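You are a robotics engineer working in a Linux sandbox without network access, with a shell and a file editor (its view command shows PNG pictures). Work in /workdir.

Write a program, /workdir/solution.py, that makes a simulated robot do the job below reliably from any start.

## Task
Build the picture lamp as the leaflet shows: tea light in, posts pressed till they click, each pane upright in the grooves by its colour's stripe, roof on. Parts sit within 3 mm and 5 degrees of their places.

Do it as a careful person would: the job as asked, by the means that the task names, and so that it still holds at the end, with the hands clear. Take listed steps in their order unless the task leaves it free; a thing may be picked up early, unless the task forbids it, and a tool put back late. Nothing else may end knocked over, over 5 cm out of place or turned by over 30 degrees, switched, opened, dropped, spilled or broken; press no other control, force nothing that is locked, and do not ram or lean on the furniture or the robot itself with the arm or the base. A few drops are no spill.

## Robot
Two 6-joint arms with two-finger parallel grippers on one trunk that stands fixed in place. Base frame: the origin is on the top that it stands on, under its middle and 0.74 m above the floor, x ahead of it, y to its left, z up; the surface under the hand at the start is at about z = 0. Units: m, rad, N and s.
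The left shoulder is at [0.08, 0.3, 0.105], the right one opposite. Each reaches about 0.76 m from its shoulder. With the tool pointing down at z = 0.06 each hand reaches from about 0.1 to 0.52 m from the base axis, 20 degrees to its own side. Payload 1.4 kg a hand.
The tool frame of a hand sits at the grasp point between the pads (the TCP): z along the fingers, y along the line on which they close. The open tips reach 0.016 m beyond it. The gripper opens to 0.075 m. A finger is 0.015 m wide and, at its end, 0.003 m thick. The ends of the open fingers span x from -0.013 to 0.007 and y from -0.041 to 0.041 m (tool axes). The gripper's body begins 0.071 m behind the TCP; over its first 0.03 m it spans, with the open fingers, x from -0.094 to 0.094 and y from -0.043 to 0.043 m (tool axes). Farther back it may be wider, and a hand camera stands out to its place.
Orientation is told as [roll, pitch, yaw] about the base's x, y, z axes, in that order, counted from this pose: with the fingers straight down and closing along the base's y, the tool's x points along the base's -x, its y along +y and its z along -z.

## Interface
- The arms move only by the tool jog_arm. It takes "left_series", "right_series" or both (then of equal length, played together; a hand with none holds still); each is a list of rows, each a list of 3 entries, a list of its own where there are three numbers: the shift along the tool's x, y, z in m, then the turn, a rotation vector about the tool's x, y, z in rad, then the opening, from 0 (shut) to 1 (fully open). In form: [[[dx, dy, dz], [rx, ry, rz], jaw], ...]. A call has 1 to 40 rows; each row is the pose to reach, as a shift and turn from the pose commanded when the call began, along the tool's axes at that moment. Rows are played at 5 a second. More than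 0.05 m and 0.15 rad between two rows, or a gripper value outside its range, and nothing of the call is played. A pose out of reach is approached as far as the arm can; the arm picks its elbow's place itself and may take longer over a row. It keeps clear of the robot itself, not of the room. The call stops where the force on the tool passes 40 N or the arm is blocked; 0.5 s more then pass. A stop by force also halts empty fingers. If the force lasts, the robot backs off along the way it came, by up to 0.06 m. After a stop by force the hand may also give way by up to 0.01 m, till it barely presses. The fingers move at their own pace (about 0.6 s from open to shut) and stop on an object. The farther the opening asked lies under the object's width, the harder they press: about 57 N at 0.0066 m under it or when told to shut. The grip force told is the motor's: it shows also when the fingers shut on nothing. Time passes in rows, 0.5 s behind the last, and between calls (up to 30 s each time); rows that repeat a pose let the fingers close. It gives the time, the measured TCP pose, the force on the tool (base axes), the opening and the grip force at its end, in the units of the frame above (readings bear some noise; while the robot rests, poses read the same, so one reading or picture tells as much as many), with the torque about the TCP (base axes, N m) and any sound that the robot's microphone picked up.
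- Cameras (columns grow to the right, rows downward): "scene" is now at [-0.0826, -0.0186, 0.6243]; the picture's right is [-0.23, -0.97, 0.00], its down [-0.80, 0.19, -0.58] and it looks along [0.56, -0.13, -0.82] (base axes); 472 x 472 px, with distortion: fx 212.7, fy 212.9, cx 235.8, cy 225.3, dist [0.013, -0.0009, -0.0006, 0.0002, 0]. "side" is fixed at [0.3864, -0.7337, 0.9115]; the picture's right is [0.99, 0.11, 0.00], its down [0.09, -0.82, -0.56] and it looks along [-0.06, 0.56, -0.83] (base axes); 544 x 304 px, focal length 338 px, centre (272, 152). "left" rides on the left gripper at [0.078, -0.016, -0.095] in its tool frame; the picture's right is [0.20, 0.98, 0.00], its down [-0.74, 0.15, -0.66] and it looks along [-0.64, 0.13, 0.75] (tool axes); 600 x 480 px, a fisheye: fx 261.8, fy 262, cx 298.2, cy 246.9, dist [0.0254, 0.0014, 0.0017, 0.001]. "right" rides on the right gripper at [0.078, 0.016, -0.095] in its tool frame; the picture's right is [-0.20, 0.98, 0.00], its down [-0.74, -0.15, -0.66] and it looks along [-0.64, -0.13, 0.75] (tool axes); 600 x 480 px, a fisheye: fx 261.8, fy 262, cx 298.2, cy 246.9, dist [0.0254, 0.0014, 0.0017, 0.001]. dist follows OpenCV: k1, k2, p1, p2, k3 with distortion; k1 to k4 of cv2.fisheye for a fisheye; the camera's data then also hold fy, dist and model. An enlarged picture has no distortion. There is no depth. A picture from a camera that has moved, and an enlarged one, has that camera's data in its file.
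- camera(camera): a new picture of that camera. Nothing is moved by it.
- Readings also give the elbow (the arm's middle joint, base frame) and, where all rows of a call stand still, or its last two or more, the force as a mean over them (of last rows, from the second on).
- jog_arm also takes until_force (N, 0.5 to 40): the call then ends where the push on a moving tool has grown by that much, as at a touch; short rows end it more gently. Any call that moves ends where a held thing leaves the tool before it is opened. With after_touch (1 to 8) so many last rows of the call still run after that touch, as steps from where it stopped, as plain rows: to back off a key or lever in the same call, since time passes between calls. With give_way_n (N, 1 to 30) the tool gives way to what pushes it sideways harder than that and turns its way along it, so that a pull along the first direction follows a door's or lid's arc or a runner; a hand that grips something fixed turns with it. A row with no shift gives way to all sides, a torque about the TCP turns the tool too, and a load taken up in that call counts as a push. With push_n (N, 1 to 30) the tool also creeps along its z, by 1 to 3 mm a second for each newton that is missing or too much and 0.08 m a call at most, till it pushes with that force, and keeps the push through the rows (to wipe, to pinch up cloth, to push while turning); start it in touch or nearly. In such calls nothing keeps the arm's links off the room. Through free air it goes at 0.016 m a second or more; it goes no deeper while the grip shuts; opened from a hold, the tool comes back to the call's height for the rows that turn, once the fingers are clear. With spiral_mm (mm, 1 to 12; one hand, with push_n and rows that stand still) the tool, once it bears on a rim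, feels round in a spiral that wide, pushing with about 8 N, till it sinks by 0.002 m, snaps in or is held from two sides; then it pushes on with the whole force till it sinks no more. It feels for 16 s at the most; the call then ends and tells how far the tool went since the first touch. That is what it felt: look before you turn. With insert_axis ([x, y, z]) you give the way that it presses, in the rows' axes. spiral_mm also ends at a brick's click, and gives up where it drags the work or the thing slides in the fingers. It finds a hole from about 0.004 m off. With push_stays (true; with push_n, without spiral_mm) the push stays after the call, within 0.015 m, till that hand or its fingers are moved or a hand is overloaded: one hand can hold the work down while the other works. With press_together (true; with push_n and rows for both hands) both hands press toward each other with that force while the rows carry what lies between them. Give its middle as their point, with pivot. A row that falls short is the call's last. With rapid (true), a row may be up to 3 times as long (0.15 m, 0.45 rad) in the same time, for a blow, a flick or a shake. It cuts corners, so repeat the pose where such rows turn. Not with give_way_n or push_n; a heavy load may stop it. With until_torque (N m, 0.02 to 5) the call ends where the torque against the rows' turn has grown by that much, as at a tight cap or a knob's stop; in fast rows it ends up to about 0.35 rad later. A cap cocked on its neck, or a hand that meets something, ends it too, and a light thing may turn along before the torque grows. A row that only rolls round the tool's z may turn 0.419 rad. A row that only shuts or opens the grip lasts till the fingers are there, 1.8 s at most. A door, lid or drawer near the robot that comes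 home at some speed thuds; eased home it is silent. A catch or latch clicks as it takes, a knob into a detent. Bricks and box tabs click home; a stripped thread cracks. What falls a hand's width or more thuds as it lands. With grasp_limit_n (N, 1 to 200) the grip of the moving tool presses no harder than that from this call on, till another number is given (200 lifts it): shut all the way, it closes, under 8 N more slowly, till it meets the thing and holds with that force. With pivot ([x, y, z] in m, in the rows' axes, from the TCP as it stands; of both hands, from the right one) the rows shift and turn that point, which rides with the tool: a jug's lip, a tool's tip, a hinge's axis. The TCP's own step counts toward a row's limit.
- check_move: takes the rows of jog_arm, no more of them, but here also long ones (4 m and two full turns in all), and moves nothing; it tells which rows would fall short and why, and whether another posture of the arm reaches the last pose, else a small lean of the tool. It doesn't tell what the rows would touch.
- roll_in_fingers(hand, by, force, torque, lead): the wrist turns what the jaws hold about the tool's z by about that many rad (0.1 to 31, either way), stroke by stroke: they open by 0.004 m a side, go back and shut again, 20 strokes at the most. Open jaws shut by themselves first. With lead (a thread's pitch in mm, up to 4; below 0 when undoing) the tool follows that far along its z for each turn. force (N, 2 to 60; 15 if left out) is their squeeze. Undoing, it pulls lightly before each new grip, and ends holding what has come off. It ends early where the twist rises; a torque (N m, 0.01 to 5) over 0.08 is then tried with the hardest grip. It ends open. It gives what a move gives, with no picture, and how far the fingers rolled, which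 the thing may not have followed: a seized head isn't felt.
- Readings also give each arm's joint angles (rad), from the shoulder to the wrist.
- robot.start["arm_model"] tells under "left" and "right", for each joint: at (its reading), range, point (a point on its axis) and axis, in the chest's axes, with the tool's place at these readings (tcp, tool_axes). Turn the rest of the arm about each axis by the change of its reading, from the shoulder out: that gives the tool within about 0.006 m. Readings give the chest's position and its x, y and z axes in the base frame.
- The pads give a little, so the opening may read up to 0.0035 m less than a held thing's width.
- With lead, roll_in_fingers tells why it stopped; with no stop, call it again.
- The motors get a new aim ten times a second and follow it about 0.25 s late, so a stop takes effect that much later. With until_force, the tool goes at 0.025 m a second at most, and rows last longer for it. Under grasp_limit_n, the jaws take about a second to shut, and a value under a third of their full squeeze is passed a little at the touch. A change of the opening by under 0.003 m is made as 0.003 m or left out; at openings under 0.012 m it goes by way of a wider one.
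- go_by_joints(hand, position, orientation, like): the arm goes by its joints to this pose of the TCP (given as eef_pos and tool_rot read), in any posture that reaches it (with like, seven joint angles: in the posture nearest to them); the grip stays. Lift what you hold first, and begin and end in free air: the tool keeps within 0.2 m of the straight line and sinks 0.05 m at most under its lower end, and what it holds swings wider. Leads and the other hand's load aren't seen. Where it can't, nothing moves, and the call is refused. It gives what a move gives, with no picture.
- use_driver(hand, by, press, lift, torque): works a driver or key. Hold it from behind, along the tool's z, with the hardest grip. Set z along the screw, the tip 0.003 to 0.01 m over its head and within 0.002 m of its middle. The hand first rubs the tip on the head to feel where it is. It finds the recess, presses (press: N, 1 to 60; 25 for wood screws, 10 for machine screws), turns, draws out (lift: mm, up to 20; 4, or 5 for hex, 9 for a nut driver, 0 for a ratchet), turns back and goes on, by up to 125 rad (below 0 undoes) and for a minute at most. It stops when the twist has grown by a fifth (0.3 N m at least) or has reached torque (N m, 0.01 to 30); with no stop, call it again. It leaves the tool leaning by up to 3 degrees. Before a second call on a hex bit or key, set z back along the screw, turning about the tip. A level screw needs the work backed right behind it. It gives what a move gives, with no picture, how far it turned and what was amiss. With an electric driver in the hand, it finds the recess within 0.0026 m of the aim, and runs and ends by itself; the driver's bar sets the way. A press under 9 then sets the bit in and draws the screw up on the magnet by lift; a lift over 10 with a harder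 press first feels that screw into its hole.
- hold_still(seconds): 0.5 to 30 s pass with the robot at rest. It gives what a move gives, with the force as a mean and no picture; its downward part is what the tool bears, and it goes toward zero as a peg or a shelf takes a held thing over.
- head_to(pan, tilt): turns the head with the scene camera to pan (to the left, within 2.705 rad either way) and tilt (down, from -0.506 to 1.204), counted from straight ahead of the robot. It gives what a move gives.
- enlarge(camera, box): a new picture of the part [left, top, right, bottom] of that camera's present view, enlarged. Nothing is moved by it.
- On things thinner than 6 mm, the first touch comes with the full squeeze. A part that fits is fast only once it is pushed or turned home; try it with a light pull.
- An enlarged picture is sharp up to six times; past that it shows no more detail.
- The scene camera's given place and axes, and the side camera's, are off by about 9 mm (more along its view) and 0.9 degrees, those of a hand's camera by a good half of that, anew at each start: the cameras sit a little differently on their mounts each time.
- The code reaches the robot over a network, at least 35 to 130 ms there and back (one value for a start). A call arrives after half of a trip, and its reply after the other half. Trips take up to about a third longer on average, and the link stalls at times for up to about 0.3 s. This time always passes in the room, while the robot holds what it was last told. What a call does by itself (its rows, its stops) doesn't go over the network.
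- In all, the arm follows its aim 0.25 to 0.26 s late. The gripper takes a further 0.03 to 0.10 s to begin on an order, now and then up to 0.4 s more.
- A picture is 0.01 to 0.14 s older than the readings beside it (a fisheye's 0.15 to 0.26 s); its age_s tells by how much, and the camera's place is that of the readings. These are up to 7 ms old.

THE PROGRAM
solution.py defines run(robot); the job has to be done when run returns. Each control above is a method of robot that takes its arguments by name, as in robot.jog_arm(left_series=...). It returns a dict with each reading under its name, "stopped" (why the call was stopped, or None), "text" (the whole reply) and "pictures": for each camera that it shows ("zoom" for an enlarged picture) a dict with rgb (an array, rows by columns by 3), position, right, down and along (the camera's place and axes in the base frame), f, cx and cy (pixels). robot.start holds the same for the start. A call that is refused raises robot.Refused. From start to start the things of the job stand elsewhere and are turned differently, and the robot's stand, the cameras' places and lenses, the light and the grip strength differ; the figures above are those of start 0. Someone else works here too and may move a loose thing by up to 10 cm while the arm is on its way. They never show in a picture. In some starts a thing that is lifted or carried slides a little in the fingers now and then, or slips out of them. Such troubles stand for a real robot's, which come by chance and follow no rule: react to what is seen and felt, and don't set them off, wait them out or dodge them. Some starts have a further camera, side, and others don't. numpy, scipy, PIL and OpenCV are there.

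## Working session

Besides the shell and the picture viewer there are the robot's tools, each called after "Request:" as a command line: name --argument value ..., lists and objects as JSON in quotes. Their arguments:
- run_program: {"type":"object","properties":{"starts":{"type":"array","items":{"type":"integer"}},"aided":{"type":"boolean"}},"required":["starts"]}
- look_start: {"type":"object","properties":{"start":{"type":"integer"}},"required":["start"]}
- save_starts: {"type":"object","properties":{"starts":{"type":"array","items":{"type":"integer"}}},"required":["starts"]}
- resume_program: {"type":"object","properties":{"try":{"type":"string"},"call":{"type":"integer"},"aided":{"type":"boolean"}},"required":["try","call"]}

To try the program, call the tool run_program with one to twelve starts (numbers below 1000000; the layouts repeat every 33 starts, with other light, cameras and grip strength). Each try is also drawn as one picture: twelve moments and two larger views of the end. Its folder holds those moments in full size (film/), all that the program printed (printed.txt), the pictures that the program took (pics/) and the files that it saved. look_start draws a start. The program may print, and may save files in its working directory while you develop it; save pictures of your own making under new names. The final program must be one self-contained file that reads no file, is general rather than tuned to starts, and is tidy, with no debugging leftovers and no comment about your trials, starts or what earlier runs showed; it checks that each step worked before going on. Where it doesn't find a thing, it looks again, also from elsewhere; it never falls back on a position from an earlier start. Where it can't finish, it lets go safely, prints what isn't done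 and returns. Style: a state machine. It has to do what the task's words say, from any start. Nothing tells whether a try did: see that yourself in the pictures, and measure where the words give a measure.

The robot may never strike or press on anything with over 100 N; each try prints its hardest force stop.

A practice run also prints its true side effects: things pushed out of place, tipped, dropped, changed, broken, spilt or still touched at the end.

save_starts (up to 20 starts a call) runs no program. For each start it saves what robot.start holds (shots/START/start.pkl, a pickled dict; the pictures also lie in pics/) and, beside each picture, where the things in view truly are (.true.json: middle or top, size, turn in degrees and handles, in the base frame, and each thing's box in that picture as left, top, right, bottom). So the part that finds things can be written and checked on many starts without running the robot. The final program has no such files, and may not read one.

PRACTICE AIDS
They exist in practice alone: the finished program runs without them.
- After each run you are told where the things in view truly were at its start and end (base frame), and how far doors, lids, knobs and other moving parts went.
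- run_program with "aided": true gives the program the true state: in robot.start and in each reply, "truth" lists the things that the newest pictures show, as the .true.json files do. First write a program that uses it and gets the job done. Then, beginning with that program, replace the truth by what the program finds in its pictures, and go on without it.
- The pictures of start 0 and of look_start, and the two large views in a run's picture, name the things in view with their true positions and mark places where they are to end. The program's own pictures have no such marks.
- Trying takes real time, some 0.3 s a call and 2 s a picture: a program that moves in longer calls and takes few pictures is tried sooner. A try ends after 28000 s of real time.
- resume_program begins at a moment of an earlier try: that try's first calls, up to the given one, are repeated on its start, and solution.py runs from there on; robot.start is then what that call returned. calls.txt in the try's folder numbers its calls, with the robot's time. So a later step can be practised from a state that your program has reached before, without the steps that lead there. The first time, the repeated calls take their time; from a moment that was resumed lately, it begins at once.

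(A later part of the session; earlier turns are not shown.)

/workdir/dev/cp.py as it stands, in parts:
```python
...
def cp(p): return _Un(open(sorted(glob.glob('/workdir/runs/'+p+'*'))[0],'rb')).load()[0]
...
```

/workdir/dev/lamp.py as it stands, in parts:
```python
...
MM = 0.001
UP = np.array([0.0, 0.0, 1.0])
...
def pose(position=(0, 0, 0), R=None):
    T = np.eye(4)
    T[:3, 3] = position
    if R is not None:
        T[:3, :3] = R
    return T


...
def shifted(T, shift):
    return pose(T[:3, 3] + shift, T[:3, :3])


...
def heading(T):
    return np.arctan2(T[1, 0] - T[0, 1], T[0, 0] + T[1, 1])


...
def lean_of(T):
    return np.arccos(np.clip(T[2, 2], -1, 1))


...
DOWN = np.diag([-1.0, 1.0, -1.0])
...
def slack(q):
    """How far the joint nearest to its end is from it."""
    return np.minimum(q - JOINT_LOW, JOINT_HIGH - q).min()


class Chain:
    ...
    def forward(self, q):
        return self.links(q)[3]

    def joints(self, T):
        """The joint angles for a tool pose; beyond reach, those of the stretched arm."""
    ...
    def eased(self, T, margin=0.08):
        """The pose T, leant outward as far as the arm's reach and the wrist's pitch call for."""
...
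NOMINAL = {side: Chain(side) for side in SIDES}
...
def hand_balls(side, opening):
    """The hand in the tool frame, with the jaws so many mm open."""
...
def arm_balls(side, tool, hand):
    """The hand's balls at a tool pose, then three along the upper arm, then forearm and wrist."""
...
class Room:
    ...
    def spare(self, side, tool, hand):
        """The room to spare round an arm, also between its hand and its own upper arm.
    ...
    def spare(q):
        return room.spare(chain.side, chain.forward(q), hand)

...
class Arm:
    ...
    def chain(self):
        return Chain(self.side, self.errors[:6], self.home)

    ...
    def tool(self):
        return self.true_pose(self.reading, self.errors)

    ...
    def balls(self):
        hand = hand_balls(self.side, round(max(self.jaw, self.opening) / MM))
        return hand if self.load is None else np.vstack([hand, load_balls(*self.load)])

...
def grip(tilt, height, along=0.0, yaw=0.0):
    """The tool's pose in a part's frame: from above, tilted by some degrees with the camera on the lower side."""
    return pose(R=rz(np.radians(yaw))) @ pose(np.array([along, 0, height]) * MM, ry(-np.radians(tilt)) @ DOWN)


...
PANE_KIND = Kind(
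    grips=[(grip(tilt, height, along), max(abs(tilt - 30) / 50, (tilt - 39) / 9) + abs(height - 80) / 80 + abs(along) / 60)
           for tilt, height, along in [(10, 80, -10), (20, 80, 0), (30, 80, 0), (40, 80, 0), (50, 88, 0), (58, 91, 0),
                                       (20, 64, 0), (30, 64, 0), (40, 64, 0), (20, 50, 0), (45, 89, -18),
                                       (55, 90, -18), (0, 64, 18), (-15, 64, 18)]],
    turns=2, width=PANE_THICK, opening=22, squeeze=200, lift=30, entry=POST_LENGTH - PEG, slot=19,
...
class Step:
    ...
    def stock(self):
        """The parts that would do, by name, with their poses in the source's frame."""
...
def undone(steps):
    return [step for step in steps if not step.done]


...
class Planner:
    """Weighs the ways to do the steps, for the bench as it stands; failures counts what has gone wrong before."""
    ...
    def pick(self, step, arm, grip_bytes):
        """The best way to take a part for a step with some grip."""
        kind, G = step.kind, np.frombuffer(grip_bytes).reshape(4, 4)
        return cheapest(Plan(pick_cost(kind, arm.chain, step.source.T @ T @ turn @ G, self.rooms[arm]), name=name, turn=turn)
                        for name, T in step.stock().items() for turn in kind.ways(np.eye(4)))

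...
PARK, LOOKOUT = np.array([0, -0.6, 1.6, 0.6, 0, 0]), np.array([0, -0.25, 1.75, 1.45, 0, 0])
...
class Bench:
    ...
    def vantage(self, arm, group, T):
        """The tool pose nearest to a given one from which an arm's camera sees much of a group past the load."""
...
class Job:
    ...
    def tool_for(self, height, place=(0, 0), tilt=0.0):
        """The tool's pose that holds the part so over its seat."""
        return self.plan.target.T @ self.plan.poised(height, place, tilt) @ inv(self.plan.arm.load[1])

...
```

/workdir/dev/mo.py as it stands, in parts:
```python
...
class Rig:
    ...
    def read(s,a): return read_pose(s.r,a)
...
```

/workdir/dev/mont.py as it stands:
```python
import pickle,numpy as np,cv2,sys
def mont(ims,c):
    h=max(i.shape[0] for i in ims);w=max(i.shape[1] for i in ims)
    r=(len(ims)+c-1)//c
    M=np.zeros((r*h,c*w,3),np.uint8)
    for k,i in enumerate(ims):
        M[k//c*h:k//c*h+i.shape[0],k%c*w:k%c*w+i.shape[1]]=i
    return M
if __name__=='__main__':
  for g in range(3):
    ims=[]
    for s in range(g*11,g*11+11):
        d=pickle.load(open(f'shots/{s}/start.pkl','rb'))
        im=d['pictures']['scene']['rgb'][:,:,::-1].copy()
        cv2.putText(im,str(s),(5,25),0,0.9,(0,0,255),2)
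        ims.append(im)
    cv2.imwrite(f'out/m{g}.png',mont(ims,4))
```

```bash
cd /workdir && cat src/g_arm.py; sed -n 60,167p src/a_geometry.py; grep -n "c417\|c41[0-9]\|c42[0-9]" runs/035_start227/trace.txt | head -30
```

```text
# ---------------------------------------------------------------- the arms

STROKE = 0.075
STIFFNESS = np.array([200, 200, 170, 38, 25, 15])


class Setback(Exception):
    """A step did not work out."""


class Arm:
    """One arm. Poses here are true ones; errors holds how far the readings are off.

    errors: six joint offsets, then a shift and a turn of the tool that hold only near its present posture.
    """

    def __init__(self, robot, side):
        self.robot, self.side, self.nominal, self.clicked = robot, side, NOMINAL[side], False
        self.note(robot.start)
        self.home = self.posture
        wide = robot.start["pictures"].get(side) or robot.camera(camera=side)["pictures"][side]
        self.lens, self.white = Lens(wide), table_colour(wide["rgb"])
        self.mount = self.given_mount = inv(self.reading) @ self.lens.T
        self.errors, self.jaw, self.command = np.zeros(12), STROKE, self.reading
        self.load, self.touched, self.finger_fit = None, False, 0.0

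    def note(self, reply):
        turn = Rotation.from_euler("xyz", reply[f"{self.side}_tool_rot"]).as_matrix()
        self.reading = pose(reply[f"{self.side}_eef_pos"], turn @ DOWN)
        self.opening, self.force = reply[f"{self.side}_opening"], np.array(reply[f"{self.side}_force"])
        self.torque = np.array(reply[f"{self.side}_wrist_torque"])
        self.clicked |= any(sound in str(reply.get("heard")) for sound in ("snap", "click"))
        return reply

    def true_pose(self, reading, errors):
        T = Chain(self.side, errors[:6], self.home).forward(self.nominal.joints(reading))
        return twist(errors[6:], T[:3, 3]) @ T

    @property
    def chain(self):
        return Chain(self.side, self.errors[:6], self.home)

    @property
    def tool(self):
        return self.true_pose(self.reading, self.errors)

    @property
    def aim(self):
        return self.true_pose(self.command, self.errors)

    @property
    def held(self):
        """The load as a body."""
        return self.load[0], self.tool @ self.load[1]

    @property
    def camera(self):
        return self.tool @ self.mount

    @property
    def posture(self):
        return self.nominal.joints(self.reading)

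    def shift_load(self, shift):
        """Notes that the load is truly so far from where it was thought to be."""
        self.load = self.load[0], shifted(self.load[1], shift @ self.tool[:3, :3])

    def reading_at(self, T):
        chain = self.chain
        q = chain.joints(chain.eased(pose(T[:3, 3] - self.errors[6:9], rot(-self.errors[9:]) @ T[:3, :3]), 0.005))
        return self.nominal.forward(np.clip(q, JOINT_LOW + 0.005, JOINT_HIGH - 0.005))

    def fingers(self):
        return [(shape, pose([0, sign * self.opening / 2, 0])) for sign, shape in FINGERS.items()]

    def bodies(self, with_load=True):
        """The hand and what it holds, in the tool's frame."""
        return self.fingers() + [(PALM, np.eye(4))] + ([self.load] if self.load and with_load else [])

    def balls(self):
        hand = hand_balls(self.side, round(max(self.jaw, self.opening) / MM))
        return hand if self.load is None else np.vstack([hand, load_balls(*self.load)])

    def play(self, poses, touching=False, **options):
        """Moves through the poses, one to a row, and gives the last reply.

        In free air, part of the distance by which the hand trails its last command is made up for.
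        """
        self.touched |= touching
        if not touching:
            self.command = twist(0.6 * gap(self.command, self.reading), self.command[:3, 3]) @ self.command
        way = []
        for A, B in itertools.pairwise([self.command, *map(self.reading_at, poses)]):
            step = gap(A, B)
            count = int(max(norm(step[:3]) / 0.048, norm(step[3:]) / 0.145)) + 1
            way += [twist(step * (k + 1) / count, A[:3, 3]) @ A for k in range(count)]
        for first in range(0, len(way), 40):
            aims = way[first:first + 40]
            rows = [[D[:3, 3].tolist(), rotvec(D[:3, :3]).tolist(), float(self.jaw / STROKE)]
                    for D in (inv(self.command) @ aim for aim in aims)]
            reply = self.note(self.robot.jog_arm(**{f"{self.side}_series": rows}, **options))
            if reply["stopped"] or any("out of reach" in key for key in reply):
                self.command = self.reading
                break
            self.command = aims[-1]
        return reply

    def follow(self, poses, speed=0.04, rest=2, **options):
        """Moves along closely spaced poses, by so many metres a row at most, starting and ending gently."""
        steps = [gap(A, B) for A, B in itertools.pairwise(poses)]
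        way = np.cumsum([0] + [max(norm(step[:3]), norm(step[3:]) * 0.3, 1e-9) for step in steps])
        marks, stride = [0.0], 0.0
        while marks[-1] < way[-1]:
            stride = min(speed, stride + 0.012, max(0.55 * (way[-1] - marks[-1]), 0.004))
            marks.append(min(marks[-1] + stride, way[-1]))
        rows = []
        for at in np.interp(marks[1:], way, np.arange(len(way))):
            k = min(int(at), len(steps) - 1)
            rows.append(twist(steps[k] * (at - k), poses[k][:3, 3]) @ poses[k])
        return self.play(rows + rows[-1:] * rest, **options)

    def go(self, *poses, **options):
        """Moves in straight lines through free air."""
        self.check(self.follow([self.tool, *poses], **options), poses[-1])

    def travel(self, goal, room):
        """Moves to some joint angles by a way that keeps clear of the room."""
        way = find_way(self.chain, self.posture, goal, room, self.balls()) if slack(goal) > -0.05 else None
        if way is None:
            raise Setback(f"there is no free way for the {self.side} arm")
        self.sweep(way)

    def sweep(self, way):
        """Moves through some joint angles."""
        angles = [a + (b - a) * t for a, b in itertools.pairwise(way)
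                  for t in np.linspace(0, 1, int(norm(b - a) / 0.05) + 2)[1:]]
        self.go(*map(self.chain.forward, angles))

    def check(self, reply, goal):
        if reply["stopped"] or norm(self.tool[:3, 3] - goal[:3, 3]) > 0.015:
            raise Setback(f"the {self.side} arm fell short: {reply['stopped'] or 'out of reach'}")

    def press(self, poses):
        """Moves through the poses while touching something."""
        if self.play(poses, touching=True)["stopped"]:
            raise Setback(f"the {self.side} hand has met too much resistance")

    def push(self, point, force, more):
        """Bends the soft joints so that the hand presses straight down at a point, by more than the present force."""
        down = np.append(-UP, np.cross(point - self.tool[:3, 3], -UP))
        wrench = down * more + 0.5 * (down * force + np.append(self.force, self.torque))
        forward, q = self.chain.forward, self.chain.joints(self.aim)
        J = np.stack([gap(forward(q), forward(q + step)) for step in np.eye(6) * 1e-6], 1) / 1e-6
        bend = J.T @ wrench / STIFFNESS
        return self.play([forward(q + bend * share) for share in (0.5, 1, 1)], touching=True)

    def pull(self, rise):
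        """Lifts the load a little; tells whether it comes free. One that is fast is eased back."""
        start = self.tool
        self.follow([start, shifted(start, UP * rise)], 0.008, touching=True)
        if self.force[2] > -9:
            return True
        self.follow([self.aim, start], 0.004, touching=True)
        return False

    def set_jaw(self, opening, **options):
        self.jaw = opening
        return self.play([self.aim], touching=True, **options)

    def picture(self, points=None):
        """A wide picture, or one enlarged round some points."""
        if points is None:
            data = self.robot.camera(camera=self.side)["pictures"][self.side]
        else:
            data = enlarged(self.robot, self.side, self.lens, apply(inv(self.camera), points))
        picture = Picture(data, self.white)
        self.reading = picture.T @ inv(self.given_mount)
        return picture

    def calibrate(self):
        """Finds the camera's true place on the hand from the sight of the open fingers."""
        spot = corners([-0.025, -0.052, -0.03], [0.015, 0.052, 0.024])
        picture = self.picture(apply(self.tool, spot))
        fingers, camera = self.fingers(), self.given_mount
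        slides = grid(0.012, 0.001, camera[:3, :3], np.arange(-12, 13, 3) * MM)
        guess = slides[Pattern(fingers, camera[:3, 3], margin=1.2 * MM).scores(picture, camera, slides).argmax()]
        fit = Fit([picture], camera, moved(fingers, guess), [0.005] * 3 + [0.002] * 3, centre=camera[:3, 3])
        if fit.support > max(self.finger_fit, 0.5):
            self.mount, self.finger_fit = inv(fit.motion @ guess) @ camera, fit.support


def shifted(T, shift):
    return pose(T[:3, 3] + shift, T[:3, :3])


def twist(x, centre):
    """The motion that turns by x[3:] about centre and then shifts by x[:3]."""
    R = rot(x[3:])
    return pose(centre - R @ centre + x[:3], R)


def gap(A, B):
    """Shift and rotation vector, in the outer axes, that take pose A to pose B."""
    return np.append(B[:3, 3] - A[:3, 3], rotvec(B[:3, :3] @ A[:3, :3].T))


def heading(T):
    return np.arctan2(T[1, 0] - T[0, 1], T[0, 0] + T[1, 1])


def levelled(T):
    """The pose of a thing that stands on the table, nearest to T."""
    return pose([T[0, 3], T[1, 3], 0.0], rz(heading(T)))


def lean_of(T):
    return np.arccos(np.clip(T[2, 2], -1, 1))


def norm(v):
    return np.linalg.norm(v, axis=-1)


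def unit(v):
    return v / (norm(v)[..., None] + 1e-12)


def corners(low, high):
    return np.array(list(itertools.product(*zip(low, high))), float)


# ---------------------------------------------------------------- kinematics
# Joints, the same for both arms: yaw, shoulder, elbow, wrist pitch, wrist lean, roll.

DOWN = np.diag([-1.0, 1.0, -1.0])
SHOULDER = {"left": np.array([0.06, 0.3, 0.105]), "right": np.array([0.06, -0.3, 0.105])}
SHOULDER_AHEAD, UPPER_ARM, FOREARM, FOREARM_BEND, WRIST = 0.02, 0.264, 0.25224, 0.2402, 0.0739
WRIST_TO_TCP = np.array([0.044, 0.0, 0.1663])
JOINT_LOW = np.array([-1.9, -1.0, 0.5, -1.536, -1.536, -2.059])
JOINT_HIGH = np.array([1.9, 2.0, 3.0, 1.536, 1.536, 2.059])


def slack(q):
    """How far the joint nearest to its end is from it."""
    return np.minimum(q - JOINT_LOW, JOINT_HIGH - q).min()


class Chain:
    """An arm's links, moved by the joint angles as they are read.

    offsets: how far the joints truly are from their readings; in the posture home they only turn the tool.
    """

    def __init__(self, side, offsets=np.zeros(6), home=None):
        self.side, self.offsets, self.foot = side, offsets, SHOULDER[side]
        if home is not None:
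            self.foot = self.foot + (self.forward(home - offsets) - self.forward(home))[:3, 3]

    def links(self, q):
        """Shoulder, elbow, the pose of the wrist's link and the pose of the tool."""
        q = q + self.offsets
        Z = rz(q[0])
        shoulder = self.foot + Z[:, 0] * SHOULDER_AHEAD
        elbow = shoulder + (Z @ ry(q[1]))[:, 2] * UPPER_ARM
        wrist = pose(elbow + (Z @ ry(q[1] + q[2] - FOREARM_BEND))[:, 2] * FOREARM, Z @ ry(q[1] + q[2] + q[3]))
        R = wrist[:3, :3] @ rx(q[4]) @ rz(q[5])
        return shoulder, elbow, wrist, pose(wrist[:3, 3] + wrist[:3, 2] * WRIST + R @ WRIST_TO_TCP, R)

    def forward(self, q):
        return self.links(q)[3]

    def joints(self, T):
        """The joint angles for a tool pose; beyond reach, those of the stretched arm."""
        hub = T[:3, 3] - T[:3, :3] @ WRIST_TO_TCP - self.foot
        yaw = np.arctan2(hub[1], hub[0])
        M = rz(-yaw) @ T[:3, :3]
        pitch = (np.arctan2(M[0, 2], M[2, 2]) + np.pi / 2) % (2 * np.pi) - np.pi / 2
        x = np.hypot(hub[0], hub[1]) - SHOULDER_AHEAD - WRIST * np.sin(pitch)
        z = hub[2] - WRIST * np.cos(pitch)
        cosine = np.clip((x * x + z * z - UPPER_ARM ** 2 - FOREARM ** 2) / (2 * UPPER_ARM * FOREARM), -1, 1)
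        bend = np.arccos(cosine)
        lift = np.arctan2(x, z) - np.arctan2(FOREARM * np.sin(bend), UPPER_ARM + FOREARM * cosine)
        elbow = bend + FOREARM_BEND
        return np.array([yaw, lift, elbow, pitch - lift - elbow,
                         np.arcsin(np.clip(-M[1, 2], -1, 1)), np.arctan2(M[1, 0], M[1, 1])]) - self.offsets

    def eased(self, T, margin=0.08):
        """The pose T, leant outward as far as the arm's reach and the wrist's pitch call for."""
        for _ in range(200):
            q = self.joints(T)
            if q[2] > JOINT_LOW[2] + margin and q[3] < JOINT_HIGH[3] - margin:
                break
            T = pose(T[:3, 3], rot(rz(q[0])[:, 1] * -0.005) @ T[:3, :3])
        return T


NOMINAL = {side: Chain(side) for side in SIDES}
497:  413 c410    fit 222 sup 0.90/581 [ -1.5   6.4   4.4 | -0.8  0.7 -0.0] sd [0.1 0.2 0.2] match 0.89
498:  413 c410    fit 223 sup 0.95/218 [ -1.5   1.1   1.0 |  0.0 -0.6  0.1] sd [0.1 0.3 0.2] match 0.95
499:  413 c410    kf left pane holder chi 6.9 off [-0.3  0.2  0.2  3.8 -1.4 -3.7] slop [ -0.1   1.1  -0.5 |  0.2 -0.3  0.0] at [ 253.9 -327.6] -96.4
500:  415 c413    fit 224 sup 0.98/284 [  0.1   0.0   0.2 | -0.2  0.2 -0.1] sd [0.1 0.1 0.1] match 0.97
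501:  415 c413    kf left pane holder chi 1.1 off [-0.4  0.2  0.2  3.8 -1.5 -3.7] slop [ -0.2   0.8  -0.4 |  0.3 -0.4  0.1] at [ 254.  -327.4] -96.4
502:  415 c413    fit 225 sup 0.92/330 [  0.4  -0.5  -0.4 |  0.0  1.3  0.3] sd [0.1 1.3 0.3] match 0.92
503:  415 c413    fit 226 sup 0.39/332 [  1.1  -0.1  -0.0 |  0.6  1.3  0.5] sd [0.2 3.6 0.7] match 0.39
504:  415 c413    fit 227 sup 0.91/330 [  0.8  -0.6  -0.4 | -0.3 -1.3  0.2] sd [0.1 1.3 0.3] match 0.91
505:  415 c413    fit 228 sup 0.91/330 [  0.4  -0.5  -0.4 | -2.4  1.5  0.3] sd [0.1 1.3 0.3] match 0.91
506:  415 c413    fit 229 sup 0.90/330 [  0.4  -0.5  -0.5 |  2.5  1.0  0.2] sd [0.1 1.3 0.3] match 0.90
507:  415 c413 part pane holder 0 0.92 [  0.5   0.4  -0.4 | -1.3 -0.1  0.3]
508:  415 c413 == grasp
509:  418 c414    jog left 7 {'until_force': 22} F [-2.4, 9.0, -1.4] open 0.0222 {}
510:  419 c415    jog left 1 {'grasp_limit_n': 200} F [-0.7, 2.9, 0.4] open 0.0021 {}
511:  419 c416    fit 230 sup 0.96/214 [ -0.3  -0.5   1.1 | -0.2 -0.1  0.1] sd [0.1 0.2 0.1] match 0.97
512:  419 c416    kf left pane holder chi 2.5 off [-0.3  0.3  0.2  3.7 -1.4 -3.7] slop [  0.1   1.0  -0.9 |  0.3 -0.3 -0.0] at [ 254.  -327.6] -96.4
513:  421 c417 == carry
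514:  421 c417 !! SETBACK Setback('there is no free way for the left arm')
515:  421 c417 == recover
516:  427 c419    jog left 7 {} F [-1.4, 3.5, -3.2] open 0.0021 {'left hand out of reach, approached as far as the arm can': 'row 1 (row 1: the arm would meet the other arm; short by 0.0'}
517:  428 c420    jog left 7 {} F [-1.0, 3.6, -2.5] open 0.0021 {'left hand out of reach, approached as far as the arm can': 'row 1 (row 1: the arm would meet the other arm; short by 0.0'}
518:  428 c421    jog left 7 {} F [-0.2, 2.9, -2.9] open 0.0021 {'left hand out of reach, approached as far as the arm can': 'row 1 (row 1: the arm would meet the other arm; short by 0.0'}
519:  429 c422    jog left 6 {} F [-1.5, 2.4, -2.2] open 0.0021 {'left hand out of reach, approached as far as the arm can': 'row 1 (row 1: the arm would meet the other arm; short by 0.0'}
520:  429 c422 == survey
521:  429 c422 !! SETBACK Setback('there is no free way for the left arm')
522:  429 c422 == recover
523:  434 c423    jog left 4 {} F [-0.6, 2.2, -3.2] open 0.0021 {'left hand out of reach, approached as far as the arm can': 'row 1 (row 1: the arm would meet the other arm; short by 0.0'}
524:  434 c424    jog left 7 {} F [-0.6, 3.2, -2.1] open 0.0021 {'left hand out of reach, approached as far as the arm can': 'row 1 (row 1: the arm would meet the other arm; short by 0.0'}
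525:  435 c425    jog left 7 {} F [-1.5, 2.9, -2.8] open 0.0021 {'left hand out of reach, approached as far as the arm can': 'row 1 (row 1: the arm would meet the other arm; short by 0.0'}
526:  436 c426    jog left 7 {} F [-0.5, 2.8, -2.1] open 0.0021 {'left hand out of reach, approached as far as the arm can': 'row 1 (row 1: the arm would meet the other arm; short by 0.0'}
```

```bash
cd /workdir && cat > /tmp/t1.py <<'EOF'
exec(open('/workdir/dev/cp.py').read())
job=cp('035_start206/cp/0275_choose')
b=job.bench
for g in b.groups:
    if g.T is not None: print(g.name, g.T[:3,3]*1000, np.degrees(heading(g.T)), list(g.parts))
pl=Planner(b,job.failures)
for step in job.stages[2]:
    print(step.name, step.stock().keys())
    for arm in b.arms:
        print('  ',arm.side,[round(float(pl.pick(step,arm,G.tobytes()).cost),1) for G,c in PANE_KIND.grips])
EOF
python3 /tmp/t1.py; ls runs/035_start206 runs/035_start206/film
```

```text
base [ 462.41 -121.61    0.  ] -14.568420210698347 ['tea light', 'post 1', 'post 4', 'post 2', 'post 3']
post holder [211.67 157.09   0.  ] -92.5228648865834 []
pane holder [ 207.44 -326.48    0.  ] 96.13274768571732 [1, 0, 3, 2]
roof [496.02 157.32   0.  ] -83.24795986211053 []
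leaflet [ 602.28 -222.65    0.  ] -94.99964939166894 []
yellow pane dict_keys([2])
   left [inf, inf, inf, inf, 0.5, 0.0, inf, inf, inf, inf, 1.8, 0.0, inf, inf]
   right [inf, inf, inf, inf, inf, inf, 1.8, inf, inf, 0.6, inf, inf, 0.0, 0.0]
red pane dict_keys([1])
   left [inf, inf, inf, inf, inf, 0.0, inf, inf, inf, inf, inf, 0.0, inf, inf]
   right [0.1, 0.1, 0.2, 1.9, inf, inf, 0.1, 0.2, 2.3, 0.1, inf, inf, 0.1, 0.0]
blue pane dict_keys([3])
   left [inf, inf, inf, inf, inf, inf, inf, inf, inf, inf, inf, inf, inf, inf]
   right [inf, inf, inf, inf, inf, inf, inf, inf, inf, inf, inf, inf, inf, 0.4]
green pane dict_keys([0])
   left [inf, inf, inf, inf, inf, 0.1, inf, inf, inf, inf, inf, 0.0, inf, inf]
   right [0.1, 0.1, 0.2, 0.7, inf, inf, 0.1, 0.2, 0.7, 0.1, inf, inf, 0.1, 0.1]
runs/035_start206:
calls.txt
cp
film
film.png
fits
looks.pkl
pics
printed.txt
raw
solution.py
trace.txt

runs/035_start206/film:
00_0s.png
01_32s.png
02_50s.png
03_74s.png
04_100s.png
05_128s.png
06_155s.png
07_192s.png
08_243s.png
09_303s.png
10_356s.png
11_425s.png
```

```bash
cd /workdir && cat > /tmp/t2.py <<'EOF'
exec(open('/workdir/dev/cp.py').read())
for name in ('035_start227/cp/0289_choose','035_start227/cp/0408_choose'):
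  job=cp(name)
  b=job.bench
  for g in b.groups:
    if g.T is not None: print(g.name, g.T[:3,3]*1000, np.degrees(heading(g.T)), list(g.parts))
  pl=Planner(b,job.failures)
  for step in undone(job.stages[2]):
    print(step.name, step.stock().keys())
    for arm in b.arms:
        print('  ',arm.side,[round(float(pl.pick(step,arm,G.tobytes()).cost),1) for G,c in PANE_KIND.grips])
job=cp('035_start227/cp/0417_carry')
b=job.bench; arm=job.plan.arm
print(arm.posture, slack(arm.posture), arm.tool[:3,3], job.plan.cost, job.plan.grip[:3,3], np.degrees(lean_of(job.plan.grip@pose(R=DOWN))))
room=b.room(arm)
print('spare',room.spare('left',arm.tool,arm.balls()))
plan=job.plan
over = plan.entry + 40, plan.step.kind.inset, plan.step.kind.tilt
T=b.vantage(plan.arm, plan.target, job.tool_for(*over))
q=arm.chain.joints(arm.chain.eased(T)); print(q, slack(q), room.spare('left',T,arm.balls()))
for dz in range(-30,100,10):
    TT=shifted(arm.tool,UP*dz*MM); print(dz, slack(arm.chain.joints(TT)), room.spare('left',TT,arm.balls()), room.spare('left',TT,hand_balls('left',2)))
print(arm_balls('right', NOMINAL['right'].forward(PARK), hand_balls('right', 75)[-17:]))
EOF
python3 /tmp/t2.py; ls runs/035_start227/film; grep -o "row 1 (row 1.*" runs/035_start227/calls.txt | head -2
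```

```text
base [ 414.79 -139.03    0.  ] -24.93042974698778 ['tea light', 'post 1', 'post 2', 'post 4', 'post 3']
post holder [165.46  70.5    0.  ] 80.6306415931279 []
pane holder [ 253.46 -327.91    0.  ] -96.98931921471562 [2, 3, 0, 1]
roof [345.32  94.2    0.  ] 62.89726244643687 []
leaflet [ 560.64 -188.73    0.  ] -96.43941325581025 []
red pane dict_keys([2])
   left [inf, inf, inf, inf, inf, inf, inf, inf, inf, inf, inf, inf, inf, inf]
   right [0.1, 0.1, 0.2, 1.4, inf, inf, 0.1, 0.2, 1.4, 0.1, inf, inf, 0.1, 0.1]
blue pane dict_keys([0])
   left [inf, inf, inf, inf, 0.7, 0.0, inf, inf, inf, inf, inf, 0.0, inf, inf]
   right [inf, inf, inf, inf, inf, inf, inf, inf, inf, 2.5, inf, inf, 0.1, 0.0]
green pane dict_keys([3])
   left [inf, inf, inf, inf, inf, inf, inf, inf, inf, inf, inf, inf, inf, inf]
   right [0.1, 0.1, 0.2, 0.5, inf, inf, 0.1, 0.2, inf, 0.1, inf, inf, 0.1, 0.1]
yellow pane dict_keys([1])
   left [inf, inf, inf, inf, inf, 0.1, inf, inf, inf, inf, inf, 0.1, inf, inf]
   right [0.1, 0.1, 0.6, inf, inf, inf, 0.1, 0.3, inf, 0.1, inf, inf, 0.1, 0.1]
base [ 415.3  -137.08    0.  ] -24.955456954021425 ['tea light', 'post 1', 'post 2', 'post 4', 'post 3', 'red pane', 'green pane']
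post holder [164.23  73.53   0.  ] 80.4940510006579 []
pane holder [ 253.19 -325.21    0.  ] -96.94535070645291 [0, 1]
roof [344.95  96.36   0.  ] 62.84451289895188 []
leaflet [ 560.26 -186.57    0.  ] -96.49216280329523 []
blue pane dict_keys([0])
   left [inf, inf, inf, inf, 0.2, 0.0, inf, inf, inf, inf, 0.6, 0.0, inf, inf]
   right [inf, inf, inf, inf, inf, inf, inf, inf, inf, 2.1, inf, inf, 0.1, 0.0]
yellow pane dict_keys([1])
   left [inf, inf, inf, inf, inf, 0.0, inf, inf, inf, inf, inf, 0.0, inf, inf]
   right [0.1, 0.1, 0.6, inf, inf, inf, 0.1, 0.3, inf, 0.1, inf, inf, 0.1, 0.1]
[-1.32  0.98  0.59  0.66  0.32  0.28] 0.08701252993289843 [ 0.19 -0.32  0.12] 1.5263362514716934 [0.   0.   0.09] 50.0
spare 0.011919468548652484
[-1.04  0.28  1.25  0.65 -0.48 -0.32] 0.7502054300838235 0.046174801849955566
-30 0.2876528518014826 -0.006643866523830387 0.020339899249191974
-20 0.23348350429375608 -0.008080531451347479 0.025666532007890156
-10 0.16970572051464983 0.0019194685486525094 0.026331205816699697
0 0.09129257449626704 0.011919468548652484 0.016989525368528997
10 -0.015068851380494908 0.007833077985937194 0.007833077985937194
20 -0.2640065193350367 0.0018847705939185819 0.0018847705939185819
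30 -0.2640065193350367 -0.00261046203421738 -0.00261046203421738
40 -0.2640065193350367 -0.005845946610091614 -0.005845946610091614
50 -0.2640065193350367 -0.007672217290074397 -0.007672217290074397
60 -0.2640065193350367 -0.00802388178471291 -0.00802388178471291
70 -0.2640065193350367 -0.006950338981744721 -0.006950338981744721
80 -0.2640065193350367 -0.004606805462741094 -0.004606805462741094
90 -0.2640065193350367 -0.0017986202093652759 -0.0017986202093652759
[[ 0.27 -0.33  0.53  0.02]
 [ 0.27 -0.3   0.53  0.02]
 [ 0.27 -0.27  0.53  0.02]
 [ 0.27 -0.33  0.51  0.02]
 [ 0.27 -0.3   0.51  0.02]
 [ 0.27 -0.27  0.51  0.02]
 [ 0.27 -0.33  0.49  0.02]
 [ 0.27 -0.3   0.49  0.02]
 [ 0.27 -0.27  0.49  0.02]
 [ 0.27 -0.33  0.47  0.02]
 [ 0.27 -0.3   0.47  0.02]
 [ 0.27 -0.27  0.47  0.02]
 [ 0.24 -0.3   0.5   0.04]
 [ 0.21 -0.3   0.5   0.04]
 [ 0.23 -0.28  0.37  0.02]
 [ 0.23 -0.29  0.4   0.01]
 [ 0.22 -0.3   0.43  0.01]
 [-0.   -0.3   0.22  0.04]
 [-0.04 -0.3   0.28  0.04]
 [-0.07 -0.3   0.32  0.06]
 [-0.03 -0.3   0.37  0.04]
 [ 0.02 -0.3   0.41  0.04]
 [ 0.06 -0.3   0.46  0.04]
 [ 0.1  -0.3   0.51  0.04]
 [ 0.18 -0.3   0.5   0.04]
 [ 0.18 -0.3   0.55  0.04]]
00_0s.png
01_32s.png
02_54s.png
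03_78s.png
04_104s.png
05_134s.png
06_177s.png
07_222s.png
08_279s.png
09_347s.png
10_435s.png
11_515s.png
```

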